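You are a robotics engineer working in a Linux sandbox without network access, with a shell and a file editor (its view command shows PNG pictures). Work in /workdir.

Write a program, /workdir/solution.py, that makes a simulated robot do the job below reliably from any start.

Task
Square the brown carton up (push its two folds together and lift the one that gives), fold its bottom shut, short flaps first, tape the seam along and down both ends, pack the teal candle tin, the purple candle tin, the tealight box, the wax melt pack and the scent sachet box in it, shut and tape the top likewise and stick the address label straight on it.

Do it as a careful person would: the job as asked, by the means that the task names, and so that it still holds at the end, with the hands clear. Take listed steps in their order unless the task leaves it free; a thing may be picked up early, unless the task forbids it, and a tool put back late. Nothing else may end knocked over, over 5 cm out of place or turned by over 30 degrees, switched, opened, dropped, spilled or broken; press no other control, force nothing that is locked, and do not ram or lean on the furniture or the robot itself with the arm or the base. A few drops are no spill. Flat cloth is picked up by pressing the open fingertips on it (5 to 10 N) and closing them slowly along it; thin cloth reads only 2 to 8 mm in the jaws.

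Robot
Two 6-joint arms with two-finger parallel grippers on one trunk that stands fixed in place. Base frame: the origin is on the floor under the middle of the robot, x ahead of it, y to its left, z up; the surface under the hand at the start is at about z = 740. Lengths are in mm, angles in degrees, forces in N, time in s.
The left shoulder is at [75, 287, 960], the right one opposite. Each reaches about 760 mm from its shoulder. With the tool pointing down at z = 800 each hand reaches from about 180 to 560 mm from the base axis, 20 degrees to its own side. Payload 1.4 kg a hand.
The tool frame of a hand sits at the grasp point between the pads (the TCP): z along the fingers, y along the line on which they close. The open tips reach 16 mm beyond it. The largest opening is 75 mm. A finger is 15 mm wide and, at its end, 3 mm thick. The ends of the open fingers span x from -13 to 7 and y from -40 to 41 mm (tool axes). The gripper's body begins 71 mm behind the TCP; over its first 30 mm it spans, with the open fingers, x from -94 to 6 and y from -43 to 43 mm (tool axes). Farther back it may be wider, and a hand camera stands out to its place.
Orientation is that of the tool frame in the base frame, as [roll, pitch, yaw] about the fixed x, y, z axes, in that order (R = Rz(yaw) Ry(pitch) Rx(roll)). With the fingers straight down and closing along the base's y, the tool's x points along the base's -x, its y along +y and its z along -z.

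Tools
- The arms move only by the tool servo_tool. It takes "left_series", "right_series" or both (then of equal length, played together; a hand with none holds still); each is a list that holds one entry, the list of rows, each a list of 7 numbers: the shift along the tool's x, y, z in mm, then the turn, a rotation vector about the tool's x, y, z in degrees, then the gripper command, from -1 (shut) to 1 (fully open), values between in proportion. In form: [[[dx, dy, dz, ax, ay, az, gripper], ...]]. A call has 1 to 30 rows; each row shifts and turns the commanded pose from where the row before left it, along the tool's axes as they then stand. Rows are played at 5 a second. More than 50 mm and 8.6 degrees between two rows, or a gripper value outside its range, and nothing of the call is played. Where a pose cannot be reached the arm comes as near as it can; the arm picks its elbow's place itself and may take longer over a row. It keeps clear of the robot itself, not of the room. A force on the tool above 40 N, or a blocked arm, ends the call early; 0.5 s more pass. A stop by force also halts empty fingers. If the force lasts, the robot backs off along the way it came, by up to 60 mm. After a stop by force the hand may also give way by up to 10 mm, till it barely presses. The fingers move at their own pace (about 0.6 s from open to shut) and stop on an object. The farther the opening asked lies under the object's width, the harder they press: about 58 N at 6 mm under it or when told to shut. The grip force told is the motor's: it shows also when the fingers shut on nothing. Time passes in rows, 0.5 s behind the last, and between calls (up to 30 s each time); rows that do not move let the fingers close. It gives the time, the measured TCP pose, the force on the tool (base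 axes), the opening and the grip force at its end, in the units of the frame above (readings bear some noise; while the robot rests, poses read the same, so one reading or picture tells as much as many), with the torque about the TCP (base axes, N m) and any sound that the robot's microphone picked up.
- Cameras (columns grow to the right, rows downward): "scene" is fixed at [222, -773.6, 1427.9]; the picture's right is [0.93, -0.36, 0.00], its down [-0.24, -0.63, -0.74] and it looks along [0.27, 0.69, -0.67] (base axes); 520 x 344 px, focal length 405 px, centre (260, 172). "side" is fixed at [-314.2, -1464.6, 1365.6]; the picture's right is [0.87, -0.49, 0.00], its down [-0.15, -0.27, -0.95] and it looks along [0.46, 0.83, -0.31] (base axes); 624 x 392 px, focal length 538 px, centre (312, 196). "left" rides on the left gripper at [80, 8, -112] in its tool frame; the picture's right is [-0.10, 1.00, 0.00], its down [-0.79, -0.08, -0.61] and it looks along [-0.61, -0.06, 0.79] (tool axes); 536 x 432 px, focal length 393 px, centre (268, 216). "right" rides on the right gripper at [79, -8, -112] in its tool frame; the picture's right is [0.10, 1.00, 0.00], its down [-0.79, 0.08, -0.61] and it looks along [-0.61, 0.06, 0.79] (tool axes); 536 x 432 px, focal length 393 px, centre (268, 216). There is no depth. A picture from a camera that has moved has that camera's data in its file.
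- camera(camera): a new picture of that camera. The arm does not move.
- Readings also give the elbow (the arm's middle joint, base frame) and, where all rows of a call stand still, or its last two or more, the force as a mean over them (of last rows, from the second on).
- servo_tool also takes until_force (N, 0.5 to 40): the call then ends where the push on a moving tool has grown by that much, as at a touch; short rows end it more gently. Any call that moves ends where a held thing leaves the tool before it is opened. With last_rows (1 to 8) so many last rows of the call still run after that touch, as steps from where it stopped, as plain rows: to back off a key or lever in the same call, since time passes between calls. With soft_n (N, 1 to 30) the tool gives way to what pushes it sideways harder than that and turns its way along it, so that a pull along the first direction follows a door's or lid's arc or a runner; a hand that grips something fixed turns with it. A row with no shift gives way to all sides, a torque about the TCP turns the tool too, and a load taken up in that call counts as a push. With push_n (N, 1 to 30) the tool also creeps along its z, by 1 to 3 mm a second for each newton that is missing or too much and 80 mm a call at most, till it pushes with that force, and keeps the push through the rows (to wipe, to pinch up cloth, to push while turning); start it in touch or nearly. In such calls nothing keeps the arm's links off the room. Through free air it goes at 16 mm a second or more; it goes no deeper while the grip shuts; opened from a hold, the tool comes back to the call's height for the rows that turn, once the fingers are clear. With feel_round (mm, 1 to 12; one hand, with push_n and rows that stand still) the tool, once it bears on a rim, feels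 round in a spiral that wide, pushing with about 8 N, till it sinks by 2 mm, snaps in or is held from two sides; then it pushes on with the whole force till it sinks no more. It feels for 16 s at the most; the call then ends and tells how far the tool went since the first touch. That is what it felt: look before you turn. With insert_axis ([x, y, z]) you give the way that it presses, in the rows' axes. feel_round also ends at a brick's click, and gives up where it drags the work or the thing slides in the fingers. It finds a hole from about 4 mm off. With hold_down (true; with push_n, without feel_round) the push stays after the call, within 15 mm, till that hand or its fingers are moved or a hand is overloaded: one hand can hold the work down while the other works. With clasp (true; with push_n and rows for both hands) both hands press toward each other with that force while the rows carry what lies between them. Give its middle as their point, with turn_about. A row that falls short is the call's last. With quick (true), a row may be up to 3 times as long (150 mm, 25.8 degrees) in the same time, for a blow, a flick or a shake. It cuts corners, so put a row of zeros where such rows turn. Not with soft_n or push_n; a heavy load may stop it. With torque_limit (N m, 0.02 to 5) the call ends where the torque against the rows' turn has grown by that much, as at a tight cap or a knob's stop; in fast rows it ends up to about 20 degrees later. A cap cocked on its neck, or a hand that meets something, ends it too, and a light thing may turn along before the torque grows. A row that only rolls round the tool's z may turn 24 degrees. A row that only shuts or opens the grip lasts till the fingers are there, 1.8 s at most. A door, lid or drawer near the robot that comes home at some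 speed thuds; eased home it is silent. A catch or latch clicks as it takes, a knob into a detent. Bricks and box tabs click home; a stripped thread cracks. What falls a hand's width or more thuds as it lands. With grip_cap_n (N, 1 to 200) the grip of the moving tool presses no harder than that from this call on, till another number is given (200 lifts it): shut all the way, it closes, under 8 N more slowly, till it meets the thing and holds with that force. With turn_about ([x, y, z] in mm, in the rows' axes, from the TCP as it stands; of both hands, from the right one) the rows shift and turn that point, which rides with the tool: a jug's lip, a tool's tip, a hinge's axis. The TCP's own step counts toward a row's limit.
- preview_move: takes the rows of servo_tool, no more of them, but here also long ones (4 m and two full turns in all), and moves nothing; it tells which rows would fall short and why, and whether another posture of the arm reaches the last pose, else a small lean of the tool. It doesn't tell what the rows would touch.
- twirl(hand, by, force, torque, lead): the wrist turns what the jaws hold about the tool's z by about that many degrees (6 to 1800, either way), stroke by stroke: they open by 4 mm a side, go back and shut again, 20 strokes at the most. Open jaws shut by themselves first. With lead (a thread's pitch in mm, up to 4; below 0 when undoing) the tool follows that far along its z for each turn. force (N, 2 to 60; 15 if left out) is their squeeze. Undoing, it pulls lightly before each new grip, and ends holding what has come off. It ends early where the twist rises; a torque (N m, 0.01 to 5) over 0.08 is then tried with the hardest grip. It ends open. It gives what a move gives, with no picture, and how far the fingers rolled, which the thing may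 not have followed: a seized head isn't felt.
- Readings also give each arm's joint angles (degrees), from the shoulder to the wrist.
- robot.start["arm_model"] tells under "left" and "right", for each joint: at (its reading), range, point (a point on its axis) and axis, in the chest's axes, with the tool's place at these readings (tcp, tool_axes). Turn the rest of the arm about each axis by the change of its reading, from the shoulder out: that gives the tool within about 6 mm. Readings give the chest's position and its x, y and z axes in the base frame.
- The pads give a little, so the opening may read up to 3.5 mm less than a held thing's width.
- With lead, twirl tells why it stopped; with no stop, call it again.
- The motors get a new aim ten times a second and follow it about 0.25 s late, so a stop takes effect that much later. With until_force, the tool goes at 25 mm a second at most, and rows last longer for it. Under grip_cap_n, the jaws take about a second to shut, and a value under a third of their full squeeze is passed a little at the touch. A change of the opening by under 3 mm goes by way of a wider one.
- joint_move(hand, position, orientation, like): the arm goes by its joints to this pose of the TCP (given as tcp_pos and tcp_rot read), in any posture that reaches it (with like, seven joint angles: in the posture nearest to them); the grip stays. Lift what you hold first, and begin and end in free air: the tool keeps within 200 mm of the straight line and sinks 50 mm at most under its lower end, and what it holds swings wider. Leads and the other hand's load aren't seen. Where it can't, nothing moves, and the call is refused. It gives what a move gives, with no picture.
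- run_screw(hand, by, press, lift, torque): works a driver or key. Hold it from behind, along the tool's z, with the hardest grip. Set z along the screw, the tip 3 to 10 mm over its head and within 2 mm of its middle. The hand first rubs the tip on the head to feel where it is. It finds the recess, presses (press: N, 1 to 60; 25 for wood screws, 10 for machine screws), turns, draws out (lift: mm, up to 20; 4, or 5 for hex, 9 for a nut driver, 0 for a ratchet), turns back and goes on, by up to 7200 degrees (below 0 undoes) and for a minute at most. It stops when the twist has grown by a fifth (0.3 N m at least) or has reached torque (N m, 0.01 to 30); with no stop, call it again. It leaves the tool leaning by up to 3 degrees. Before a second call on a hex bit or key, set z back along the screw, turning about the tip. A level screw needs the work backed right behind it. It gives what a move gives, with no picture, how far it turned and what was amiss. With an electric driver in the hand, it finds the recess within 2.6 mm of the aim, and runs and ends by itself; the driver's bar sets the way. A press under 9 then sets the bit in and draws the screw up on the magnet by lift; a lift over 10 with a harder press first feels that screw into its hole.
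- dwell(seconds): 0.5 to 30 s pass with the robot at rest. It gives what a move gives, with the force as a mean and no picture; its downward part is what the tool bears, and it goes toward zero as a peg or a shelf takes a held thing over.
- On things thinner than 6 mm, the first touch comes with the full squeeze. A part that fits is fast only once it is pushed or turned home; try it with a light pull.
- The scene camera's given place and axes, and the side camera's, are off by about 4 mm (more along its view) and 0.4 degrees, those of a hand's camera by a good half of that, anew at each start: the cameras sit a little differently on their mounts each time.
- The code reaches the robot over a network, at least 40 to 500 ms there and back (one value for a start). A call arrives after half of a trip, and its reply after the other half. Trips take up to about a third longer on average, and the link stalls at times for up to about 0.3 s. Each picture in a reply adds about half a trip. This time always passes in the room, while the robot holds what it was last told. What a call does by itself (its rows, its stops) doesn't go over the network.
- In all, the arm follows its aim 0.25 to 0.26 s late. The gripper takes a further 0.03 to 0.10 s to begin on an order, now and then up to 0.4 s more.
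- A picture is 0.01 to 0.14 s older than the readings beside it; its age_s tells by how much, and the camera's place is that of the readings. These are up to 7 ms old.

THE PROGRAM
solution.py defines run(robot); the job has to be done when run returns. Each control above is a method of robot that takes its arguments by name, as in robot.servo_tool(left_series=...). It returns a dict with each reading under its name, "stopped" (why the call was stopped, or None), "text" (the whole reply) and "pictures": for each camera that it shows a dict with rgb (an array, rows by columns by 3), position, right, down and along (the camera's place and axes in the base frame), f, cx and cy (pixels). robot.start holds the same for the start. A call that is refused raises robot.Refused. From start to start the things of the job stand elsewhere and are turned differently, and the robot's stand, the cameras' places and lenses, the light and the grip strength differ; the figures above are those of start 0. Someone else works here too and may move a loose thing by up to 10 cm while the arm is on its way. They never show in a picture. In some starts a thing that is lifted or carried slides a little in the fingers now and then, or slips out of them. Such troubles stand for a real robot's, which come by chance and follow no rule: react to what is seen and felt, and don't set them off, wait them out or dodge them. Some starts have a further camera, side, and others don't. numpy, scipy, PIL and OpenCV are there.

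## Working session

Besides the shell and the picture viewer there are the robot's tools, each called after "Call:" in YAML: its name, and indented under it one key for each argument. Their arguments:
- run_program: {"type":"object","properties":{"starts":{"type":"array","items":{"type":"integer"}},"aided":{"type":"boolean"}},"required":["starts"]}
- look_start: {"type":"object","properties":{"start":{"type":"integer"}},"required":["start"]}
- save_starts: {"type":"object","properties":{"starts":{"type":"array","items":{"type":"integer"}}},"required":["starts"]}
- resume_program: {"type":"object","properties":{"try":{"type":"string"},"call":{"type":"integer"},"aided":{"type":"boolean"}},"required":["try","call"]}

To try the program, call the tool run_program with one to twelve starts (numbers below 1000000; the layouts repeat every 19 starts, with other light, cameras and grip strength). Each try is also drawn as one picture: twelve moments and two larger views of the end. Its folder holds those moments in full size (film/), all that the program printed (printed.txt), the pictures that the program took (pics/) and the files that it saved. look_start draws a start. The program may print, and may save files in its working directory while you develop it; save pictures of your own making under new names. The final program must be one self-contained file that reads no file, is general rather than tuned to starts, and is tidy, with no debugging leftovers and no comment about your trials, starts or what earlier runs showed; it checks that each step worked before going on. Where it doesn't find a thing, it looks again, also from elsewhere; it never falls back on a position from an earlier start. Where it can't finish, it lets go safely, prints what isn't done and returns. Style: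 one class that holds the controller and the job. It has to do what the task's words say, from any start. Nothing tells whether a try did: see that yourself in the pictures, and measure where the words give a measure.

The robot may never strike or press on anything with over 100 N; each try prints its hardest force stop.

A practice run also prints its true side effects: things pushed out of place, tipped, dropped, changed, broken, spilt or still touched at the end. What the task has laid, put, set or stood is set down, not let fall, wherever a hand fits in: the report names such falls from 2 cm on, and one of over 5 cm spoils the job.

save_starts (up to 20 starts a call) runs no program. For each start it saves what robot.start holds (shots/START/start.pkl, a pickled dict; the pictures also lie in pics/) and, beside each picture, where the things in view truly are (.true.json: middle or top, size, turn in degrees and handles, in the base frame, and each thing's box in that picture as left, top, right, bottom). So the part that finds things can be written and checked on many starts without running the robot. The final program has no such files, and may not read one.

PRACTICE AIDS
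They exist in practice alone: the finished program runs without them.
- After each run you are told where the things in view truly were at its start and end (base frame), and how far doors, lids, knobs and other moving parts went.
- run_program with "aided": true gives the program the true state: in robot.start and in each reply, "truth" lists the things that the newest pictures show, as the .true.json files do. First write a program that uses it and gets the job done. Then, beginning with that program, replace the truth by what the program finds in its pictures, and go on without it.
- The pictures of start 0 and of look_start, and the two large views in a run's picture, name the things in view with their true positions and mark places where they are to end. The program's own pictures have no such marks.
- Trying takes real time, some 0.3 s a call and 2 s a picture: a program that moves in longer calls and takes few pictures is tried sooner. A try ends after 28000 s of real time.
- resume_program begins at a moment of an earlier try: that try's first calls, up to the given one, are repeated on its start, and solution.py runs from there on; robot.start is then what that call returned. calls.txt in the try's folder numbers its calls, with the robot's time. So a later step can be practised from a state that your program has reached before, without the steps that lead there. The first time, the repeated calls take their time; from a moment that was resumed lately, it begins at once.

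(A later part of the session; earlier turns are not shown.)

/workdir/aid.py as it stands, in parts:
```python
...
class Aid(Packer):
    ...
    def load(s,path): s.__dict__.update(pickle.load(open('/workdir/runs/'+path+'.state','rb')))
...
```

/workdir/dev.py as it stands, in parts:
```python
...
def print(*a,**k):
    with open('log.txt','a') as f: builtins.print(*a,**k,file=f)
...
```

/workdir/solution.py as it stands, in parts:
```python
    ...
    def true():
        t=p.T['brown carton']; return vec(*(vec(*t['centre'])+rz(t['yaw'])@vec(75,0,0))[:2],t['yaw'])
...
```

```bash
cd /workdir; cat src/e_square.py src/f_carton.py; cat solution.py; cat tools/build.sh
```

```text
    # Making the carton up

    def free_place(self, needs, liked, ranges):
        """The place nearest to a liked one at which these points stay on the table and clear of what has to stay."""
        places = np.array(np.meshgrid(*[np.linspace(*ends, 9) for ends in ranges])).reshape(3, -1).T
        places = np.vstack([np.clip(liked, *np.transpose(ranges)), places])
        spots = within(places.T[..., None], *needs)
        room = clearance(spots, 0, self.obstacles('table', CARTON, *GOODS))
        overhang = self.front - np.where(needs[2] < 20, spots[..., 0], 999).min(1)
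        cost = np.linalg.norm((places - liked) * (1, 1, 3), axis=1)
        return places[(cost + 12 * np.maximum(25 - room, 0) + 4 * np.maximum(overhang, 0)).argmin()]

    def lay_out(self):
        """Chooses the places for squaring the carton and for all that follows, and the zone that they take up."""
        turning = np.hstack([area((-110, 110), (-80, 140), 10), area((-150, 150), (-100, 60), 40)])
        taping = np.hstack([area((-250, -110), (-32, 32), 50), area((110, 200), (-32, 32), 40)])
        self.work = self.free_place(np.hstack([turning, taping]), vec(max(410, self.front + 115), -150, -65),
                                    [(400, 470), (-210, -110), (-78, -58)])
        squaring = np.hstack([area((-181, 181), (-125, 125), 10), area((-310, 230), (-15, 95), 22)])
        wrist = area((-400, -310), (0, 85), 55)
        flat = self.places[CARTON]
        self.flat = self.free_place(np.hstack([squaring, wrist]), flat, [(320, 460), (-270, -200), (-92, -66)])
        swept = [within(self.work, *turning), within(self.flat, *squaring),
                 within(self.places[GUN], *area((-170, 130), (-70, 60), 0))]
        swept += [within(flat + share * (self.flat - flat), *area((-181, 181), (-125, 125), 0)) for share in (0, 0.5, 1)]
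        self.zone = np.vstack(swept)[:, :2]

    def drag(self):
        """Draws the flat carton to its place under the open fingertips."""
        shares = vec(0, 0, 0.25, 0.5, 0.75, 1, 1)

        def make(yaw, pitch):
            places = self.places[CARTON][:, None] + np.outer(self.flat - self.places[CARTON], shares)
            tips = within(places, 0, 0, vec(60, 7, 7, 7, 7, 7, 60))
            return {'right': at_tip(tips, tool(places[2] + 90 + yaw, pitch))}

        for _ in range(3):
            if np.abs((self.places[CARTON] - self.flat) * (1, 1, 3)).max() < 18:
                return
            numbers = self.approach(CARTON, make, [(-60, 0, 60), (0, 8, 35)], lambda: self.obstacles('table', CARTON),
                                    lambda: self.blocks['table'], OPEN)
            path = spelled(make, numbers)['right']
            way = capped(np.append((self.flat - self.places[CARTON])[:2], 0), 4)
            self.move('right', path[1], pushing('right', path[1], -12 * UP), step=15)
            self.move('right', *[pushing('right', pose, way - 12 * UP) for pose in path[2:6]], step=12)
            self.log('dragged')
            self.move('right', path[5], path[6], step=20)
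            self.places[CARTON] = self.flat
            self.park('right')
            self.locate_carton()

    def locate_carton(self):
        """Finds the carton with the scene camera and a hand's camera."""
        middle = within(self.places[CARTON], 0, 0, self.shapes[CARTON][1][0][:, 2].mean())
        views = [self.look('scene'), self.peek('left', middle, 480)]
        if not self.spot(CARTON, views):
            self.seek(CARTON)
        return views

    def square(self):
        """Pushes the flat carton's folds together, lifts the right one and leads it over till the walls stay square."""
        walls = vec(0, 0, 0, 25, 35, 45, 60, 70, 80, 90, 100, 105, 112, 115, 125, 135, 145, 120, 100, 80)
        rolls = {'left': np.interp(walls, (45, 100, 112), (-15, -45, -58)),
                 'right': np.interp(walls, (80, 100, 112), (0, -15, -35))}
        rolls['left'][13:] = -30
        rolls['right'][13:] = -35
        beyond = np.interp(walls, (80, 100, 105), (0, 8, 15))
        beyond[13:] = 10
        left = np.array([[-196, 70], [-192, 3], [-181, 1]] + [[-186, 3]] * 10 + [[-300, 90]] * 7)
        right = np.stack([29 + 150 * cos(walls), 2 + 150 * sin(walls)], -1)
        right[:3] = (196, 70), (192, 3), (181, 2)

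        def make(*stances):
            place = self.places[CARTON]
            paths = {}
            for k, (hand, tips) in enumerate((('left', left), ('right', right))):
                rot = rz(place[2] + 90) @ rx(rolls[hand]) @ tool(*stances[2 * k:2 * k + 2])
                tips = within(place, tips[:, 0], 0, tips[:, 1])
                paths[hand] = at_tip(tips + (hand == 'right') * beyond[:, None] * rot[..., 2], rot)
            return paths

        numbers = self.approach(CARTON, make, [(-25, 0, 25), (-5, 0, 40)] * 2, lambda: self.obstacles('table', CARTON),
                                lambda: self.blocks['table'], 0)
        paths = spelled(make, numbers)
        place = self.places[CARTON]
        along = rz(place[2])[:, 0]

        def squeeze(poses, force, down=3):
            line = tip_of(poses[1]) - tip_of(poses[0])
            line *= force / np.linalg.norm(line)
            stopped = self.play({'left': [pushing('left', poses[0], line - down * UP)],
                                 'right': [pushing('right', poses[1], -line)]}, step=12)
            span = np.linalg.norm(self.tip('left') - self.tip('right'))
            self.log('squeeze', force, round(span, 1))
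            return 0 if stopped else span + 0.6 * force

        self.play({hand: paths[hand][:2] for hand in HANDS}, step=15)
        low = paths['left'][2], paths['right'][2]
        lifted = low[0], (low[1][0] + 60 * UP - 5 * along, low[1][1])
        squeeze(low, 5)
        squeeze(low, 12)
        squeeze(lifted, 12)
        shut = squeeze(lifted, 16)
        for force in (20, 23, 26, 29, 32, 35, 38, 41):
            if squeeze(lifted, force) < shut - 4:
                break
        for k in range(3, 11):
            squeeze((paths['left'][k], paths['right'][k]), 4)
        for k in (11, 12):
            self.play({'left': [paths['left'][k]], 'right': [pushing('right', paths['right'][k], -2 * along - 2.5 * UP)]},
                      step=12)
            self.log('over')
        pos, rot = paths['left'][12]
        self.play({'left': [(pos - 52 * along + 15 * UP, rot), paths['left'][13]],
                   'right': [pushing('right', paths['right'][k], -along - 4 * UP) for k in (12, 13)]}, step=20)
        self.log('over')
        self.move('right', *[pushing('right', pose, -3 * UP) for pose in paths['right'][14:17]], step=10)
        self.log('over')
        self.wait(2)
        self.move('right', *paths['right'][17:], step=12)
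        self.shift('right', 40 * UP + 30 * along)
        self.log('squared')
        self.shapes[CARTON] = 'brown', [prism(2 * HALF_LONG, WALL + 2 * FLAP, 0, 2 * HALF_WIDE)]
        self.note(CARTON, vec(*within(place, -76, 0, 0)[:2], place[2]))

    def flip(self, before, after, clasp, goal):
        """Takes the carton by its end walls and tips it over its far edge, drawing it to a place meanwhile.

        before and after are how far it spans across; clasp is a point on the end walls, from that edge.
        """
        angles = vec(0, 0, 0, 15, 30, 45, 60, 75, 90, 90, 90)
        shares = np.minimum(angles / 75, 1)
        out = HALF_LONG + vec(40, 25, 1, 1, 1, 1, 1, 1, 1, 30, 45)
        across = clasp[0] * cos(angles) + clasp[1] * sin(angles) + before / 2 - shares * (before + after) / 2
        height = clasp[1] * cos(angles) - clasp[0] * sin(angles) + vec(70, 0, 0, 1, 1, 1, 1, 0, -3, 0, 60)

        def places():
            return self.places[CARTON][:, None] + np.outer(goal - self.places[CARTON], shares)

        def make(*stances):
            return {hand: at_tip(within(places(), -SIDE[hand] * out, across, height),
                                 rz(places()[2] + 90) @ rx(-SIDE[hand] * stances[3 * k])
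                                 @ tool(*stances[3 * k + 1:3 * k + 3])) for k, hand in enumerate(HANDS)}

        def touched():
            return [block(within(places(), 0, 0, 150), rz(places()[2]), (HALF_LONG, 150, 150))]

        numbers = self.approach(CARTON, make, [(30, 38, 65), (-30, 0, 30), (-20, 0, 35)] * 2,
                                lambda: self.obstacles(CARTON), touched, 0)
        paths = spelled(make, numbers)
        along = rz(places()[2])[..., 0]
        aims = {hand: [pushing(hand, pose, SIDE[hand] * 5.0 * along[k] + 0.4 * UP) for k, pose in enumerate(paths[hand])]
                for hand in HANDS}
        self.play({hand: paths[hand][:3] + aims[hand][2:3] for hand in HANDS}, step=15)
        self.log('clasped')
        for k in range(3, 9):
            self.play({hand: aims[hand][k:k + 1] for hand in HANDS}, step=12)
            self.log('flip', angles[k])
        self.play({hand: paths[hand][8:] for hand in HANDS}, step=15)
        self.log('flipped')
        self.places[CARTON] = goal

    # The standing carton

    def note_carton(self, centre, yaw):
        self.centre, self.yaw = vec(centre[0], centre[1], TABLE), yaw
        self.blocks['carton'] = standing_blocks(self.centre, yaw, self.top, *self.flaps)

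    def on_carton(self, along, across, height):
        """A point given along the seam, across it and above the carton's upper creases."""
        return self.centre + np.stack(np.broadcast_arrays(along, across, self.top - TABLE + height), -1) @ rz(self.yaw).T

    def slide(self, centre, yaw):
        """Takes the standing carton by its end walls and slides it to another place."""
        shares = vec(0, 0, 0, 0.25, 0.5, 0.75, 1, 1, 1)
        out = HALF_LONG + vec(35, 30, 2, 2, 2, 2, 2, 30, 35)
        rise = vec(60, 0, 0, 0, 0, 0, 0, 0, 60) + self.top - TABLE - 65
        centres = self.centre + np.outer(shares, centre - self.centre)
        yaws = self.yaw + shares * (yaw - self.yaw)
        along = rz(yaws)[..., 0]
        tips = {hand: centres - SIDE[hand] * out[:, None] * along + np.outer(rise, UP) for hand in HANDS}

        def make(*stances):
            return {hand: at_tip(tips[hand], rz(yaws - yaws.mean()) @ tool(*stances[3 * k:3 * k + 3]))
                    for k, hand in enumerate(HANDS)}

        paths, mark, _ = self.plan(make, STANCES, self.obstacles('carton'),
                                   standing_blocks(centres, yaws, self.top, *self.flaps), 0)
        self.gather({hand: paths[hand][0] for hand in HANDS})
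        aims = {hand: [pushing(hand, pose, SIDE[hand] * 5.0 * along[k] * (2 <= k <= 6))
                       for k, pose in enumerate(paths[hand])] for hand in HANDS}
        self.play({hand: [aims[hand][1], paths[hand][2]] + aims[hand][2:7] + [paths[hand][6]] + aims[hand][7:]
                   for hand in HANDS}, step=15)
        self.note_carton(centre, yaw)

    def fold(self, short, ends):
        """Folds two opposite flaps in, one with each hand, so that the carton stays where it is.

        They are held at the given angles for a while, since card springs back the less for it.
        """
        shares = np.concatenate([[0, 0], np.linspace(0, 1, 9), [0.8, 0.62, 0.45]])
        gaps = vec(35, 20, *[4] * 10, 12, 30)
        angles = dict(zip(HANDS, np.outer(ends, shares)))

        def make(aside, *stances):
            paths = {}
            for k, hand in enumerate(HANDS):
                outward = rz(self.yaw + 90 * short + 90 * SIDE[hand])
                flap = outward @ ry(-angles[hand])
                hinge = self.on_carton(0, 0, -4 * short) + outward[:, 0] * (HALF_LONG if short else HALF_WIDE)
                tips = hinge + (48 if short else 60) * flap[..., 2] + gaps[:, None] * flap[..., 0]
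                tips[0] += 40 * UP
                lean = outward @ ry(stances[6 + k] * (0.5 - shares)) @ outward.T
                paths[hand] = at_tip(tips + SIDE[hand] * aside[..., None] * outward[:, 1],
                                     lean @ tool(*stances[3 * k:3 * k + 3]))
            return paths

        folded = (angles['left'] + angles['right']) / 2
        blocks = standing_blocks(self.centre, self.yaw, self.top, *((folded, 0) if short else (90, folded)))
        paths, mark, _ = self.plan(make, [(-45, 0, 45)] + STANCES + [(-20, 0, 50)] * 2,
                                   self.obstacles('carton'), blocks, 0)
        self.gather({hand: paths[hand][0] for hand in HANDS})
        self.play({hand: paths[hand][1:3] for hand in HANDS}, step=15)
        lag = self.follow({hand: paths[hand][3:11] for hand in HANDS}, 12)
        self.wait(15)
        self.log('held', lag)
        self.play({hand: paths[hand][11:] for hand in HANDS}, step=10)
        self.flaps = (0.6 * min(ends), 0) if short else (90, 47)
        self.note_carton(self.centre, self.yaw)
import sys; sys.path.insert(0,'/workdir')
from aid import *
@main
def run(robot):
    p=Aid(robot); p.survey(); p.save('survey')
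    def true():
        t=p.T['brown carton']; return vec(*(vec(*t['centre'])+rz(t['yaw'])@vec(75,0,0))[:2],t['yaw'])
    p.cam('scene'); off=p.places[CARTON]-true(); off[2]=0; print('off',off)
    def wall():
        w=[t for t in p.last if t['name'].endswith('wall')][0]['now']; return min(w,180-w)
    def sq(l,r,F,down=2):
        line=tip_of(r)-tip_of(l); line*=F/np.linalg.norm(line)
        return p.play({'left':[pushing('left',l,line-down*UP)],'right':[pushing('right',r,-line)]},step=12)
    first=True
    for lr,rr,up in ((-35,35,5),(-35,35,3),(-35,35,7),(-25,35,5),(-45,35,5),(-35,0,0),(-15,35,5),(-15,0,0)):
        place=true()+off
        def P(u,z,roll): return at_tip(within(place,u,0,z),rz(place[2]+90)@rx(roll)@tool(0,0))
        if first: p.gather({'left':P(-200,50,lr),'right':P(200,50,rr)},0); first=False
        p.play({'left':[P(-195,10,lr)],'right':[P(195,10,rr)]},step=15)
        p.play({'left':[P(-195,-3,lr)],'right':[P(195,-3,rr)]},step=6)
        z={h:p.tip(h)[2]-TABLE for h in HANDS}
        L=lambda u=-181:P(u,z['left'],lr); R=lambda u=181,k=0:P(u,z['right']+up+k,rr)
        p.play({'left':[L(-190)]},step=15); p.settle('right',R(190))
        sq(L(),R(),4,1); p.log('seat',lr,rr,up,f1(z.values())); sq(L(),R(),7); sq(L(),R(k=25),7)
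        for F in (10,13,16,19,22,25,28,31):
            s=sq(L(),R(k=25),F); w=wall()
            if w>4 or s: break
        p.log('   try',F,w)
        sq(L(),R(k=25),6); sq(L(),R(),5); sq(L(),R(),0,0); p.play({'left':[L(-195),P(-195,30,lr)],'right':[R(195),P(195,30,rr)]},step=15)
        if wall()>2.05:
            w=wall(); p.move('right',P(195,60,0),P(0,60,0),P(0,10,0),pushing('right',P(0,10,0),-8*UP),step=20); p.wait(5); p.move('right',P(0,60,0),P(195,60,0)); print('flattened',w,wall())
        p.cam('scene')
#!/bin/bash
cd /workdir; cat src/[a-y]_*.py > packer.py
```

```bash
cd /workdir; cat src/a_sight.py; cat aid.py; cat tools/logs.sh
```

```text
def prism(length, width, low, high, middle=(0, 0)):
    """The corners of an upright box."""
    return np.array([[middle[0] + x * length / 2, middle[1] + y * width / 2, z]
                     for x in (-1, 1) for y in (-1, 1) for z in (low, high)])


def drum(radius, low, high, middle=(0, 0)):
    """Points round the two rims of an upright cylinder."""
    return np.array([[middle[0] + radius * cos(angle), middle[1] + radius * sin(angle), z]
                     for angle in range(0, 360, 15) for z in (low, high)])


def placed(parts, place):
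    """The parts of a thing that stands on the table at place: x, y and yaw."""
    return [part @ rz(place[2]).T + vec(place[0], place[1], TABLE) for part in parts]


def corrected(pose, error):
    """A pose turned and shifted in its own axes."""
    return pose[0] + pose[1] @ error[3:], pose[1] @ Rotation.from_rotvec(error[:3], degrees=True).as_matrix()


def true_pose(hand, pose, error):
    """Where a tool truly is that reads this pose, given the errors of its six joints and of its mount."""
    joints = inverse(hand, pose)
    return corrected(forward(hand, joints + error[:6])[0], error[6:]) if slack(joints) > -90 else pose


def read_pose(hand, pose, error):
    """What a tool reads that truly has this pose."""
    joints = inverse(hand, corrected(pose, -error[6:]))
    return forward(hand, joints - error[:6])[0] if slack(joints) > -90 else pose


def true_camera(view, error):
    """The pose of a view's camera, given the error of its arm or of its mount."""
    if view.name not in HANDS:
        return corrected(view.stated, error)
    pos, rot = true_pose(view.name, view.tool, error)
    change = rot @ view.tool[1].T
    return pos + change @ (view.stated[0] - view.tool[0]), change @ view.stated[1]


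def project(view, spots):
    """Where points show in a view, as columns and rows."""
    local = (spots - view.camera[0]) @ view.camera[1]
    return view.centre + view.focus * local[..., :2] / np.maximum(local[..., 2:], 10.0)


def cast(view, pixels, height):
    """Where the rays of these pixels come to a height."""
    pos, rot = view.camera
    rays = np.concatenate([(pixels - view.centre) / view.focus, np.ones(pixels.shape[:-1] + (1,))], -1) @ rot.T
    return pos + rays * (height - pos[2]) / np.minimum(rays[..., 2:], -1e-3)


def sample(view, image, spots):
    """The values of an image at points of the room; nan where they are hidden or out of view."""
    columns, rows = np.moveaxis(np.round(project(view, spots)).astype(int), -1, 0)
    inside = (columns >= 0) & (columns < image.shape[1]) & (rows >= 0) & (rows < image.shape[0])
    columns, rows = columns * inside, rows * inside
    return np.where(inside & (view.clear[rows, columns] > 1), image[rows, columns], np.nan)


def brightening(views, lines, normals):
    """How much brighter the table is on one side of lines than on the other."""
    near, far = (np.array([sample(view, view.hsv[..., 2], lines + side * normals) for view in views])
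                 for side in (1, -1))
    seen = np.isfinite(near + far)
    rise = np.where(seen, np.clip((near - far) / (near + far + 0.1), -0.12, 0.12), 0)
    return rise.sum((0, -1)) / (seen.sum((0, -1)) + 20)


def coloured(view, colour):
    """The mask of the pixels that have one of the COLOURS."""
    (first, last), (pale, strong), (dark, bright) = COLOURS[colour]
    hue, saturation, value = np.moveaxis(view.hsv, -1, 0)
    return (((hue - first) % 360 <= last - first) & (saturation >= pale) & (saturation <= strong)
            & (value >= dark) & (value <= bright))


def patches(view, colour):
    """A colour's mask without holes, and its patches' outlines but for the stretches that are hidden."""
    if colour not in view.patches:
        mask = np.uint8(coloured(view, colour) & (view.clear > 0))
        mask = cv2.morphologyEx(mask, cv2.MORPH_OPEN, np.ones((2, 2)), anchor=(0, 0))
        mask = cv2.morphologyEx(np.roll(mask, (1, 1), (0, 1)), cv2.MORPH_CLOSE, np.ones((3, 3)))
        contours = sorted(cv2.findContours(mask, cv2.RETR_EXTERNAL, cv2.CHAIN_APPROX_NONE)[0], key=len)[::-1]
        cv2.drawContours(mask, contours, -1, 1, cv2.FILLED)
        outlines = [spots[view.clear[spots[:, 1], spots[:, 0]] > 3] for spots in (c[:, 0] for c in contours)]
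        view.patches[colour] = mask, [spots[::len(spots) // 150 + 1] for spots in outlines if len(spots) > 12]
    return view.patches[colour]


def outside(pixels, spots):
    """How far pixels lie outside the convex hull of points; below 0 within it."""
    corners = spots[cv2.convexHull(np.float32(spots), returnPoints=False)[:, 0]]
    edges = np.roll(corners, -1, 0) - corners
    normals = edges[:, ::-1] * (1, -1) / (np.linalg.norm(edges, axis=1)[:, None] + 1e-9)
    return (pixels @ normals.T - (corners * normals).sum(1)).max(1)


def misfit(view, pixels, parts):
    """How far the pixels of a patch's rim lie from the outline of a thing made of convex parts."""
    return np.min([outside(pixels, project(view, part)) for part in parts], 0) + 1.0


def magnification(view, parts):
    """Pixels to the mm."""
    return view.focus / max((parts[0].mean(0) - view.camera[0]) @ view.camera[1][:, 2], 60.0)


def rim(view, colour, parts, gate):
    """The pixels of a colour's outlines that lie within gate mm of a thing's outline."""
    pixels = np.vstack(patches(view, colour)[1] + [np.zeros((0, 2))])
    return pixels[np.abs(misfit(view, pixels, parts)) < gate * magnification(view, parts) + 1.5]


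def refine(residuals, numbers, expected, spread, rounds):
    """The numbers that make the residuals (pixels) small but for strays, and keep near what is expected."""
    numbers = np.array(numbers, float)
    for _ in range(rounds):
        errors = residuals(numbers)
        slopes = np.array([residuals(numbers + step) - errors for step in 0.02 * np.eye(len(numbers))]) / 0.02
        weights = 1 / (1 + (errors / (1 + 2 * np.median(np.abs(errors)) if len(errors) else 1)) ** 2)
        pull = 1 / np.broadcast_to(spread, len(numbers)) ** 2
        step = np.linalg.solve(slopes * weights @ slopes.T + np.diag(pull),
                               slopes * weights @ errors + pull * (numbers - expected))
        numbers -= step
        if np.abs(step).max() < 0.1:
            break
    return numbers


def fit(views, colour, shape, guess, gates=(30, 10, 4)):
    """The numbers, near a guess, for which shape gives the parts that match a colour's outlines."""
    numbers = guess
    for gate in gates:
        rims = [(view, rim(view, colour, shape(numbers), gate)) for view in views]

        def residuals(trial):
            parts = shape(trial)
            return np.concatenate([misfit(view, pixels, parts) for view, pixels in rims])

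        numbers = refine(residuals, numbers, guess, 6.0, 5)
    return numbers


def match(views, colour, parts):
    """How well a thing agrees with a colour along its outline (1 at best), and the share of that which is seen."""
    inner, outer, share = [], [], 0.0
    for view in views:
        size = magnification(view, parts)
        outlines = [project(view, part) for part in parts]
        ring = []
        for spots in outlines:
            corners = spots[cv2.convexHull(np.float32(spots), returnPoints=False)[:, 0]]
            closed = np.vstack([corners, corners[:1]])
            run = np.concatenate([[0], np.cumsum(np.linalg.norm(np.diff(closed, axis=0), axis=1))])
            stops = np.linspace(0, run[-1], 61)
            ring.append(np.stack([np.interp(stops, run, closed[:, k]) for k in (0, 1)], -1))
        middles = np.vstack([(spots[1:] + spots[:-1]) / 2 for spots in ring])
        steps = np.vstack([np.diff(spots, axis=0) for spots in ring])
        normals = steps[:, ::-1] * (1, -1) / (np.linalg.norm(steps, axis=1)[:, None] + 1e-9) * (1.5 + 3 * size)
        bare = np.min([outside(middles + normals, spots) for spots in outlines], 0) > 0
        columns, rows = np.round(np.stack([middles - normals, middles + normals])[:, bare]).astype(int).transpose(2, 0, 1)
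        height, width = view.clear.shape
        columns, rows = np.clip(columns, 0, width - 1), np.clip(rows, 0, height - 1)
        seen = (view.clear[rows, columns] > 1).all(0)
        within, without = patches(view, colour)[0][rows, columns][:, seen]
        inner += list(within)
        outer += list(without)
        share += seen.mean()
    return (np.mean(np.array(inner) > np.array(outer)) if inner else 0.0), share


def cover(view, colour, parts):
    """The share of a thing's inside that shows its colour; what is hidden counts half."""
    mask = patches(view, colour)[0]
    return np.mean([np.nan_to_num(sample(view, mask, (part + part.mean(0)) / 2), nan=0.5).mean() for part in parts])


def search(view, colour, parts):
    """The places at which a thing matches a patch of its colour in a view, each with a mark for the match."""
    found = []
    for pixels in patches(view, colour)[1][:6]:
        guesses = []
        for part in parts:
            middle = part.mean(0)
            spots = cast(view, pixels, TABLE + middle[2])
            centre = (spots.min(0) + spots.max(0)) / 2
            span = np.ptp(spots, axis=0).max() / np.ptp(part, axis=0).max()
            if 0.3 < span < 3 and 120 < centre[0] < 900 and -850 < centre[1] < 560:
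                yaws = range(-180, 180, 10) if len(parts) > 1 else range(-90, 90, 15) if len(part) == 8 else [0]
                shifts = (-45, 0, 45) if np.ptp(part[:, 0]) > 300 else [0]
                guesses += [vec(*(centre - rz(yaw) @ middle)[:2], yaw) + (x, y, 0)
                            for yaw in yaws for x in shifts for y in shifts]

        def cost(place):
            there = placed(parts, place)
            errors = np.abs(misfit(view, pixels, there)) / magnification(view, there)
            return np.minimum(errors, 30).mean() - 30 * cover(view, colour, there)

        if guesses:
            place = fit([view], colour, lambda place: placed(parts, place), min(guesses, key=cost), (30, 12, 5))
            agreed, share = match([view], colour, placed(parts, place))
            if agreed > 0.6 and share > 0.3:
                found.append((place, (agreed - 0.6) / 0.4 * share))
    return found


def consensus(views, colour, parts, behind):
    """The (view, place) finds of a thing that agree with each other, the most telling one first.

    What lies at a greater x than behind is no part of the job.
    """
    found = [(view, *find) for view in views for find in search(view, colour, parts) if find[0][0] < behind]
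    if not found:
        return []
    spots = np.array([place[:2] for _, place, _ in found])
    marks = vec(*[mark for *_, mark in found]) ** 2
    gaps = np.linalg.norm(spots[:, None] - spots, axis=-1)
    best = found[(marks * (1 + 3 * np.exp(-(gaps / 45) ** 2) @ marks)).argmax()][1]
    period = 360 if len(parts) > 1 else 180 if len(parts[0]) == 8 else 1
    agreeing = {}
    for view, place, mark in sorted(found, key=lambda find: (find[1] is not best, -find[2])):
        if np.linalg.norm((place - best)[:2]) < 60 and abs(wrap(place[2] - best[2], period)) < 15:
            agreeing.setdefault(id(view), (view, place))
    return list(agreeing.values())


# Each thing's colour and its convex parts
TEAL, PURPLE, TEALIGHTS, WAX, SACHET = ('teal candle tin', 'purple candle tin', 'tealight box', 'wax melt pack',
                                        'scent sachet box')
CARTON, GUN, LABEL = 'carton', 'tape gun', 'label'
GOODS = (TEAL, PURPLE, TEALIGHTS, WAX, SACHET)
SHAPES = {TEAL: ('teal', [drum(26, 0, 38)]), PURPLE: ('purple', [drum(26, 0, 38)]),
          TEALIGHTS: ('yellow', [prism(82, 42, 0, 36)]), WAX: ('pink', [prism(90, 46, 0, 24)]),
          SACHET: ('green', [prism(60, 40, 0, 22)]), CARTON: ('brown', [prism(362, 250, 0, 9)]),
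          GUN: ('red', [drum(37, 50, 52, (35, 8)), prism(131, 21, 12, 41, (-91, -18))]),
          LABEL: ('white', [prism(102, 62, 74, 75)])}
# The room that things take up, where that is more than their colour shows
BULK = {GUN: [prism(116, 116, 0, 58, (35, 8)), prism(131, 24, 0, 42, (-91, -18)), prism(110, 70, 0, 54, (112, -32))],
        LABEL: [prism(122, 120, 0, 75, (35, 0)), prism(100, 60, 72, 77)]}
LOOKOUTS = [('left', (330, 300)), ('left', (560, 300)), ('left', (700, 120)), ('right', (640, -80)),
            ('right', (330, -30)), ('right', (560, -620)), ('right', (350, -620)), ('right', (450, -300))]
"development wrapper: truth, logging, saved state"
import sys,os,builtins,pickle,traceback,time
sys.path.insert(0,'/workdir')
from packer import *
import packer,dev
from dev import f0,f1,ypr
np.set_printoptions(precision=1,suppress=True,linewidth=170)
print=dev.print
def draw(v,sets,colour=(0,255,0)):
    im=v.rgb[:,:,::-1].copy(); im[v.clear==0]//=2
    for parts in sets:
        for part in parts:
            if ((part-v.camera[0])@v.camera[1])[:,2].min()>10: cv2.polylines(im,[cv2.convexHull(np.int32(np.round(project(v,part)*16)))],True,colour,1,cv2.LINE_AA,4)
    return im[::-1,::-1].copy() if v.name in HANDS else im
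class Aid(Packer):
    def __init__(s,robot):
        s.T={}; s.calls=0; s.views=[]; s.last=[]
        class R:
            start=robot.start; Refused=robot.Refused
            def __getattr__(_,k):
                def f(**kw):
                    r=getattr(robot,k)(**kw); s.calls+=1; s.keep(r)
                    if k=='camera': s.pic=r['pictures'][kw['camera']]
                    if r.get('stopped'): print('  STOP',s.calls,r['stopped'])
                    for kk,v in r.items():
                        if 'out of reach' in kk: print('  !!',s.calls,kk[:5],v)
                        if 'heard' in kk and 'rip' not in v: print('  sound',s.calls,v)
                    return r
                return f
        super().__init__(R()); s.keep(robot.start)
    def keep(s,r):
        if r.get('truth'):
            s.last=r['truth']
            for t in r['truth']:
                n=t['name']
                if n=='candle tin':
                    d=[(np.linalg.norm(np.subtract(s.T[k]['centre'],t['centre']))+abs(wrap(s.T[k]['yaw']-t['yaw']))*.2 if k in s.T else 45,k) for k in('tin0','tin1')]; n=min(d)[1]
                s.T[n]=t
    def cam(s,c):
        try: return s.robot.camera(camera=c)
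        except s.robot.Refused: pass
    def look(s,c):
        v=super().look(c); v.rgb=s.pic['rgb']; v.call=s.calls; s.views.append(v); return v
    def dump(s,tag):
        "pickles the views taken since the last dump"
        for v in s.views: v.patches={}
        pickle.dump((s.views,s.fields()),open(f'{tag}.views','wb')); s.views=[]
    def fields(s): return {k:v for k,v in s.__dict__.items() if k not in('robot','views','pic')}
    def save(s,tag):
        pickle.dump(s.fields(),open(f'{tag}.state','wb')); print('#####',tag,'call',s.calls,'t',s.state['time_s'])
    def load(s,path): s.__dict__.update(pickle.load(open('/workdir/runs/'+path+'.state','rb')))
    def tr(s):
        o=[]
        for t in s.last:
            n=t['name']
            if n=='brown carton': o.append(f"C{f0(t['centre'])}y{t['yaw']:.0f}t{t['tilt']}")
            elif 'moves' in t and 'carton' in n and abs(t['now'])>3: o.append(''.join(w[0] for w in n.replace('back','k').split()[2:])+f"={t['now']:.0f}")
        return ' '.join(sorted(o))
    def log(s,tag,*a):
        print(s.calls,tag,*a,*[h[0].upper()+f0(s.tip(h))+f0(s.force(h)) for h in HANDS if abs(s.tip(h)[1])<540 or s.tip(h)[0]>130],s.tr())
def main(f):
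    def run(robot):
        try: f(robot)
        except Exception: print(traceback.format_exc(limit=-2)); builtins.print('EXC')
    return run
def why(p,hand,path,solid,touched=(),width=0,other=None):
    q=inverse(hand,(np.array([x[0] for x in path]),np.array([x[1] for x in path]))); c,r=p.hull(hand,q,width)
    o=[f'{hand} slack {slack(q).min():.0f}@{slack(q).argmin()} q{q[slack(q).argmin()].round()}']
    names={id(b):n for n,B in p.blocks.items() for b in B}
    for nm,B,k0 in (('solid',solid,0),('touched',touched,len(r)-BEHIND)):
        if not len(B) or np.isnan(q).any(): continue
        D=np.array([[clearance(c[:,k:k+1],r[k:k+1],[b]) for k in range(k0,len(r))] for b in B]); i=np.unravel_index(D.argmin(),D.shape)
        o.append(f'{nm} {D.min():.0f} {names.get(id(B[i[0]]),i[0])} ball {i[1]+k0-len(r)} moment {i[2]}')
    q2=p.joints(OTHER[hand])[None] if other is None else inverse(OTHER[hand],(np.array([x[0] for x in other]),np.array([x[1] for x in other])))
    g=spacing((c,r),p.hull(OTHER[hand],q2,None if other is None else width)); o.append(f'gap {g.min():.0f}@{g.argmin()}')
    return '; '.join(o)
def _plan(s,make,ranges,solid,touched=(),width=None,*a,**k):
    t=time.process_time(); x,mark=Packer.plan(s,make,ranges,solid,touched,width,*a,**k); who=make.__qualname__.split('.')[1]
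    if who not in('peek','carrying') or mark<0.6: print(s.calls,'plan',who,f'{mark:.2f}',x.round(),f'{time.process_time()-t:.1f}s')
    if mark<0.4:
        paths=spelled(make,x)
        for h in paths: print('    why',why(s,h,paths[h],solid,touched,width,paths.get(OTHER[h])))
    return x,mark
Aid.plan=_plan
def _spot(s,name,views):
    b=s.places.get(name); ok=Packer.spot(s,name,views); c,parts=s.shapes[name]
    if ok:
        pl=s.places[name]; a,sh=match(views,c,placed(parts,pl))
        print(s.calls,'spot',name,f0(pl),'moved',None if b is None else f0(pl-b),f'{a:.2f} {sh:.2f}','err',s.err(name))
    else: print(s.calls,'spot',name,'FAILED')
    for v in views:
        if hasattr(v,'rgb'): cv2.imwrite(f'v{v.call:03d}_{v.name}.jpg',draw(v,[placed(parts,s.places[name])] if name in s.places else []))
    return ok
Aid.spot=_spot
def _err(s,name):
    pl=s.places[name]
    if 'tin' in name: T=[t for k,t in s.T.items() if k.startswith('tin')]; t=min(T,key=lambda t:np.linalg.norm(t['centre'][:2]-pl[:2])) if T else None
    else: t=s.T.get({CARTON:'brown carton',GUN:'red tape gun',LABEL:'address label'}.get(name,name))
    if t is None: return None
    c=vec(*t['centre']); y=t['yaw']+90*(name==LABEL)
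    if name==CARTON:
        if s.shapes[name][1][0][:,2].max()<20: c=c+rz(y)@vec(78.5,-2,0)
        elif abs(t['tilt'])>45:
            i=s.T.get('brown carton inside'); W=[s.T[k]['centre'] for k in s.T if k.endswith(' wall')]
            side=rz(y+90)[:,0]; side=side*np.sign(np.mean(W,0)@side-c@side) if W else 0*side; c=c+75*side
    return f0([*(pl[:2]-c[:2]),0 if 'tin' in name else wrap(pl[2]-y,180)])
Aid.err=_err
#!/bin/bash
# usage: logs.sh run [grep -v pattern] [width]
for d in /workdir/runs/$1_*; do echo "== $(basename $d)"; grep -v -E "${2:-^$}" $d/log.txt | cut -c1-${3:-170}; done
```

```bash
cd /workdir; cat runs/032_start9/solution.py; ls runs | tail -30; cat runs/038_start9/log.txt | tail -40; ls runs/038_start9
```

```text
import sys; sys.path.insert(0,'/workdir')
from aid import *
@main
def run(robot):
    r=robot.dwell(seconds=0.5); robot.start.update(r)
    p=Aid(robot); p.top=917; p.flaps=(90,52); p.note_carton(vec(315,-94,740),-48)
    p.blocks['poster']=[block((680,-350,900),np.eye(3),(60,200,160))]
    p.blocks['goods']=[block((482,55,759),np.eye(3),(27,27,19)),block((619,-39,759),np.eye(3),(27,27,19)),block((384,167,759),np.eye(3),(27,45,19))]
    p.slide(vec(400,-140,740),-62); p.cam('scene'); p.log('slid'); p.note_carton(*p.true_standing()); print(p.centre,p.yaw)
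    g=dict(centre=(484,-563,769),yaw=27)
    G=rz(g['yaw']); P=lambda *v:vec(*g['centre'])+G@vec(*v); R=G@tool(180,-15)
    p.grip['right']=52; p.travel('right',(P(-42,-17,80),R)); p.move('right',(P(-42,-17,0),R),step=20); p.set_grip('right',0); p.move('right',(P(-42,-17,100),R),step=15); p.log('gun',p.width('right'))
    T=tool(180,-15); p.held['right']=np.c_[(GUN_BALLS[:,:3]-(-42,-17,0))@T,GUN_BALLS[:,3]]
    R=tool(p.yaw,30); p.grip['left']=75
    H=lambda z,F=0:pushing('left',at_tip(p.on_carton(-55,0,z),R),-UP*F)
    p.travel('left',H(70)); p.cam('left'); p.move('left',H(20),step=10); p.set_grip('left',50); p.move('left',H(3,6),H(3,16),step=5); p.log('down')
    p.flaps=(90,90); p.note_carton(p.centre,p.yaw)
    def gun(u,z,lean,F=(0,0,0),v=0):
        G=gun_rotation(p.yaw,lean); c=p.on_carton(u,v,z)
        return loaded('right',(c+G@(vec(-42,-17,0)-ROLLER),G@T),(c+G@(vec(15,-5,0)-ROLLER),UP*GUN_WEIGHT),(c,rz(p.yaw)@vec(*F)))
    p.travel('right',gun(150,-50,0)); p.cam('left'); p.log('before')
    p.move('right',gun(120,-55,0),gun(120,-55,0,(-5,0,0)),step=8); p.log('wall')
    p.move('right',gun(120,-20,0,(-5,0,1)),gun(120,0,0,(-5,0,1)),step=8); p.log('up')
    p.move('right',gun(117,10,3,(-4,0,-2)),gun(107,14,6,(-2,0,-5)),gun(50,14,10,(-2,0,-5)),step=8); p.log('top'); p.cam('left')
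    U=vec(50,0,-60,-107,-119,-119,-119,-119); Z=vec(14,14,14,14,0,-30,-58,-58); L=vec(10,20,45,65,70,70,70,25)
    def make(u,*st):
        G=gun_rotation(p.yaw,L); c=p.on_carton(U,0,Z)
        pos,rot=at_tip(p.on_carton(u+0*U,58,3),tool(*st))
        return {'left':(pos,rot),'right':((c+G@(vec(-42,-17,0)-ROLLER))[None]+0*pos,(G@T)[None]+0*rot)}
    paths,mark,x=p.plan(make,[(-70,0,70)]+STANCES[:3],p.obstacles('carton'),p.blocks['carton'],0)
    p.move('left',H(3),at_tip(p.on_carton(-60,0,25),R),at_tip(p.on_carton(-85,0,45),R),step=10)
    h=paths['left'][0]; p.grip['left']=0; p.travel('left',(h[0]+UP*30,h[1])); p.move('left',h,pushing('left',h,-UP*14),step=8)
    p.move('right',gun(0,14,20,(-2,0,-5)),gun(-60,14,45,(-2,0,-5)),gun(-107,14,65,(-2,0,-4)),step=8); p.log('top'); p.cam('side')
    p.move('right',gun(-117,10,70,(1,0,-3)),gun(-120,0,70,(3,0,-2)),gun(-120,-20,70,(4,0,-2)),step=8); p.log('corner')
    for z in (-40,-60): p.move('right',gun(-120,z,70,(4,0,-2)),step=8); p.log('down',z,p.effort('right').round())
    p.cam('side')
    for l in range(65,20,-5):
        p.move('right',gun(-120,-60,l,(4,0,-2)),step=8); p.log('lean',l)
        if 'snap' in p.state.get('heard',''): break
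    p.cam('side')
    p.move('right',gun(-150,-60,l),step=8); p.log('away')
    p.move('right',gun(-150,30,30),step=8); p.log('away'); p.cam('side'); p.cam('scene')
016_start9
017_start9
018_start9
019_start9
020_start9
021_start9
022_start9
023_start9
024_start9
025_start9
026_start9
027_start9
028_start9
029_start9
030_start9
031_start9
032_start9
033_start0
033_start12
033_start5
034_start14
034_start3
034_start7
034_start8
035_start14
035_start8
036_start17
036_start3
037_start17
038_start9
##### survey call 30 t 63.6
off [-2.3  0.8  0. ]
  STOP 40 stopped in row 2 (left hand): the force on the tool passed its limit at 40 N (the readings are from after the stop); the commanded pose is now the measured one
40 seat -35 35 5 (0.4 1.2) L(318 -41 744)(0 0 1) R(349 -405 747)(0 0 1) C(333 -152 743)y-85t1 kw=178
45    try 16 11.8 L(317 -43 743)(1 16 9) R(351 -393 773)(-1 -10 2) C(333 -147 743)y-85t0 kw=168 lw=12 rw=12
57 seat -35 35 3 (0.8 1.6) L(318 -37 742)(-2 13 12) R(353 -396 746)(0 -6 0) C(334 -144 742)y-85t0 kw=178
63    try 19 11.5 L(319 -43 744)(-3 19 6) R(356 -393 772)(3 -18 1) C(334 -147 742)y-85t0 kw=168 lw=12 rw=12
  STOP 75 stopped in row 3 (left hand): the force on the tool passed its limit at 40 N (the readings are from after the stop); the commanded pose is now the measured one
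75 seat -35 35 7 (0.7 1.4) L(319 -34 743)(1 -0 2) R(352 -398 751)(-1 1 1) C(334 -142 742)y-85t0 kw=178
80    try 16 11.3 L(320 -44 745)(-2 14 -0) R(356 -395 775)(2 -15 1) C(335 -149 742)y-85t0 kw=169 lw=11 rw=11
92 seat -25 35 5 (0.3 1.6) L(322 -42 742)(0 5 6) R(354 -400 749)(-3 -0 -0) C(335 -149 742)y-85t0 kw=178
96    try 13 6.2 L(322 -45 743)(0 10 2) R(356 -398 773)(2 -12 0) C(335 -149 745)y-84t2 kw=174 lw=6 rw=6
108 seat -45 35 5 (1.6 1.5) L(322 -44 743)(-2 9 6) R(354 -402 749)(2 -6 0) C(336 -150 742)y-85t0 kw=178
112    try 13 8.4 L(323 -47 744)(0 9 2) R(356 -400 773)(2 -10 -1) C(337 -152 744)y-84t1 kw=172 lw=8 rw=8
122 seat -35 0 0 (1.2 -0.9) L(323 -45 743)(-2 8 4) R(361 -405 740)(2 -6 -1) C(338 -151 742)y-84t0 kw=178
130    try 25 11.7 L(323 -50 746)(-1 21 2) R(363 -397 764)(2 -20 1) C(339 -152 742)y-84t0 kw=168 lw=12 rw=12
142 seat -15 35 5 (0.5 1.6) L(323 -44 741)(-1 6 3) R(361 -403 749)(4 -7 1) C(338 -151 742)y-84t0 kw=178
147    try 16 9.6 L(323 -49 742)(-4 15 1) R(362 -399 775)(2 -11 0) C(338 -152 743)y-83t1 kw=170 lw=10 rw=10
158 seat -15 0 0 (0.0 -0.7) L(321 -43 741)(-2 10 8) R(366 -402 740)(3 -5 2) C(338 -149 742)y-84t0 kw=178
168    try 31 11.4 L(323 -49 744)(0 24 4) R(367 -391 763)(3 -25 3) C(339 -148 742)y-83t0 kw=169 lw=11 rw=11
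calls.txt
film
film.png
log.txt
pics
printed.txt
solution.py
survey.state
```

```bash
cd /workdir; python3 tools/lay.py; cat shots/9/*scene*.true.json 2>/dev/null | head -150; nproc; free -g
```

```text
0 cam (222 -773 1427) cart(469 -276 -90) tape(501 -584 24) labe(563 68 -2) teal(451 22 11) wax (431 267 -58) scen(311 -8 -95) (322 179) (620 -54)
1 cam (4 -747 1588) cart(403 -242 -69) labe(553 -14 -30) teal(344 69 -67) wax (256 222 -105) scen(466 188 -145) (433 64) (584 137)
2 cam (83 -830 1491) labe(466 10 0) teal(497 -110 -101) wax (379 208 -154) scen(230 93 160) (361 0) (392 83)
3 cam (212 -1146 1671) cart(315 -273 -103) tape(378 -592 14) labe(408 43 2) teal(321 30 119) wax (260 268 -99) scen(470 159 -96) (203 81) (323 153)
4 cam (133 -751 1443) cart(409 -213 -83) labe(616 110 0) teal(471 39 -153) wax (498 151 86) scen(598 215 3) (600 313) (682 -23)
5 cam (79 447 1656) cart(488 -352 -65) tape(619 -646 2) labe(603 8 -3) teal(380 -17 123) wax (415 96 -93) scen(516 105 50) (479 -50) (374 222)
6 cam (127 -751 1466) cart(368 -189 -81) labe(575 28 18) teal(418 120 -86) wax (321 178 166) scen(493 245 130) (275 85) (393 316)
7 cam (50 341 1715) cart(526 -332 -72) tape(555 -617 26) labe(691 -37 24) teal(492 -45 -58) wax (751 139 -56) scen(617 195 -44) (579 43) (469 71)
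8 cam (281 -817 1462) cart(463 -236 -96) tape(476 -504 24) labe(600 90 -26) teal(452 130 -43) wax (630 242 -130) scen(510 219 -8) (335 19) (444 324)
9 cam (32 -676 1960) cart(334 -226 -85) tape(484 -563 27) labe(586 162 -8) teal(387 107 85) wax (412 224 83) scen(397 337 -169) (482 55) (619 -39)
10 cam (-47 -1194 1926) cart(478 -173 -92) labe(655 173 -31) teal(473 101 103) wax (558 201 87) scen(385 169 -153) (380 279) (554 394)
11 cam (-229 -644 1928) cart(424 -220 -123) labe(516 110 0) teal(432 309 -101) wax (538 231 -24) scen(255 154 80) (301 254) (277 49)
12 cam (155 617 1673) cart(414 -149 -102) tape(565 -497 0) labe(592 104 0) teal(436 209 96) wax (335 241 2) scen(550 281 -16) (444 102) (323 333)
13 cam (63 -820 1442) labe(611 42 -8) teal(327 -3 46) wax (429 202 -166) scen(589 201 57) (467 68) (310 189)
14 cam (-10 355 1767) cart(443 -388 -59) tape(495 -622 11) labe(566 -66 10) teal(369 125 148) wax (336 30 4) scen(562 -214 -70) (467 -19) (298 -95)
15 cam (-268 688 2264) cart(386 -244 -61) labe(548 -41 2) teal(304 9 46) wax (543 140 146) scen(240 149 168) (445 243) (330 120)
16 cam (339 537 1726) cart(476 -312 -99) labe(705 -1 -23) teal(465 17 -87) wax (639 165 175) scen(605 58 131) (580 -56) (412 159)
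17 cam (243 -1111 1777) cart(521 -353 -90) labe(666 -40 0) teal(378 59 87) wax (459 -36 -107) scen(629 112 145) (574 -93) (519 170)
18 cam (216 -728 1515) cart(406 -263 -78) labe(475 99 -18) teal(266 140 94) wax (308 250 126) scen(411 284 141) (363 43) (592 -39)
2
               total        used        free      shared  buff/cache   available
Mem:               3           0           3           0           0           3
Swap:              0           0           0
```

```bash
cd /workdir; ls shots shots/9 shots/9/* | head -60; python3 - <<'E'
import json,glob
f=glob.glob('/workdir/shots/9/**/*scene*.true.json',recursive=True)
print(f)
d=json.load(open(f[0]))
for t in (d if isinstance(d,list) else d.get('things',d)):
    print(json.dumps(t)[:330])
E
```

```text
shots/9/start.pkl

shots:
0
1
10
11
12
13
14
15
16
17
18
2
3
4
5
6
7
8
9

shots/9:
pics
start.pkl

shots/9/pics:
000_left.json
000_left.png
000_left.true.json
000_right.json
000_right.png
000_right.true.json
000_scene.json
000_scene.png
000_scene.true.json
000_side.json
000_side.png
000_side.true.json
['/workdir/shots/9/pics/000_scene.true.json']
{"name": "brown carton", "centre": [330.0, -148.0, 742.0], "size": [210.0, 101.0, 4.0], "yaw": -85.0, "tilt": 0, "foot_top_z": [740.0, 743.0]}
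{"name": "candle tin", "centre": [482.0, 55.0, 759.0], "size": [54.0, 54.0, 38.0], "yaw": 5.0, "tilt": 0, "foot_top_z": [740.0, 778.0], "box": [238, 119, 256, 139]}
{"name": "brown carton inside", "top": [286.0, -152.0, 818.0], "size": [198.0, 138.0], "yaw": -85.0}
{"name": "candle tin", "centre": [619.0, -39.0, 759.0], "size": [54.0, 54.0, 38.0], "yaw": 9.0, "tilt": 0, "foot_top_z": [740.0, 778.0], "box": [292, 119, 309, 139]}
{"name": "tealight box", "centre": [387.0, 107.0, 758.0], "size": [82.0, 42.0, 36.0], "yaw": 85.0, "tilt": 0, "foot_top_z": [740.0, 776.0]}
{"name": "wax melt pack", "centre": [412.0, 224.0, 752.0], "size": [90.0, 46.0, 24.0], "yaw": 83.0, "tilt": 0, "foot_top_z": [740.0, 764.0]}
{"name": "scent sachet box", "centre": [397.0, 337.0, 751.0], "size": [60.0, 40.0, 22.0], "yaw": -169.0, "tilt": 0, "foot_top_z": [740.0, 762.0], "box": [168, 77, 180, 94]}
{"name": "address label", "centre": [586.0, 162.0, 815.0], "size": [60.0, 100.0, 0.0], "yaw": -98.0, "tilt": 0, "foot_top_z": [814.0, 816.0], "box": [238, 69, 273, 93]}
{"name": "brown carton left bottom flap", "centre": [243.0, -126.0, 748.0], "handles": [[215.0, -153.0, 749.0]], "moves": "turns", "axis": [0.1, -0.99, 0.03], "pivot": [281.0, -122.0, 748.0], "now": 0.0, "shut_open": [90.0, 0.0], "box": [187, 189, 237, 239]}
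{"name": "brown carton left wall", "centre": [327.0, -118.0, 748.0], "moves": "turns", "axis": [-1.0, -0.1, 0.0], "pivot": [334.0, -193.0, 749.0], "now": 2.0, "shut_open": [90.0, 0.0], "box": [207, 171, 264, 223]}
{"name": "brown carton front bottom flap", "centre": [242.0, -156.0, 742.0], "handles": [[209.0, -125.0, 742.0]], "moves": "turns", "axis": [-0.1, 1.0, 0.0], "pivot": [280.0, -153.0, 742.0], "now": 0.0, "shut_open": [90.0, 0.0], "box": [187, 206, 237, 256]}
{"name": "brown carton left top flap", "centre": [412.0, -110.0, 748.0], "handles": [[441.0, -107.0, 748.0]], "moves": "turns", "axis": [-0.1, 0.99, -0.03], "pivot": [374.0, -114.0, 748.0], "now": 0.0, "shut_open": [90.0, 0.0], "box": [233, 157, 283, 204]}
{"name": "brown carton front top flap", "centre": [419.0, -139.0, 742.0], "handles": [[448.0, -137.0, 742.0]], "moves": "turns", "axis": [0.1, -1.0, 0.0], "pivot": [381.0, -143.0, 742.0], "now": 0.0, "shut_open": [90.0, 0.0], "box": [253, 157, 284, 204]}
{"name": "label feeder", "centre": [619.0, 157.0, 777.0], "size": [120.0, 118.0, 75.0], "yaw": -98.0, "tilt": 0, "foot_top_z": [740.0, 815.0], "box": [242, 60, 289, 110]}
{"name": "brown carton back bottom flap", "centre": [256.0, -306.0, 751.0], "handles": [[230.0, -342.0, 751.0]], "moves": "turns", "axis": [0.1, -1.0, 0.0], "pivot": [294.0, -302.0, 751.0], "now": 0.0, "shut_open": [90.0, 0.0], "box": [216, 225, 286, 299]}
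{"name": "brown carton back wall", "centre": [344.0, -297.0, 751.0], "moves": "turns", "axis": [-1.0, -0.1, 0.0], "pivot": [354.0, -402.0, 749.0], "now": 178.0, "shut_open": [90.0, 0.0], "box": [237, 204, 316, 282]}
```

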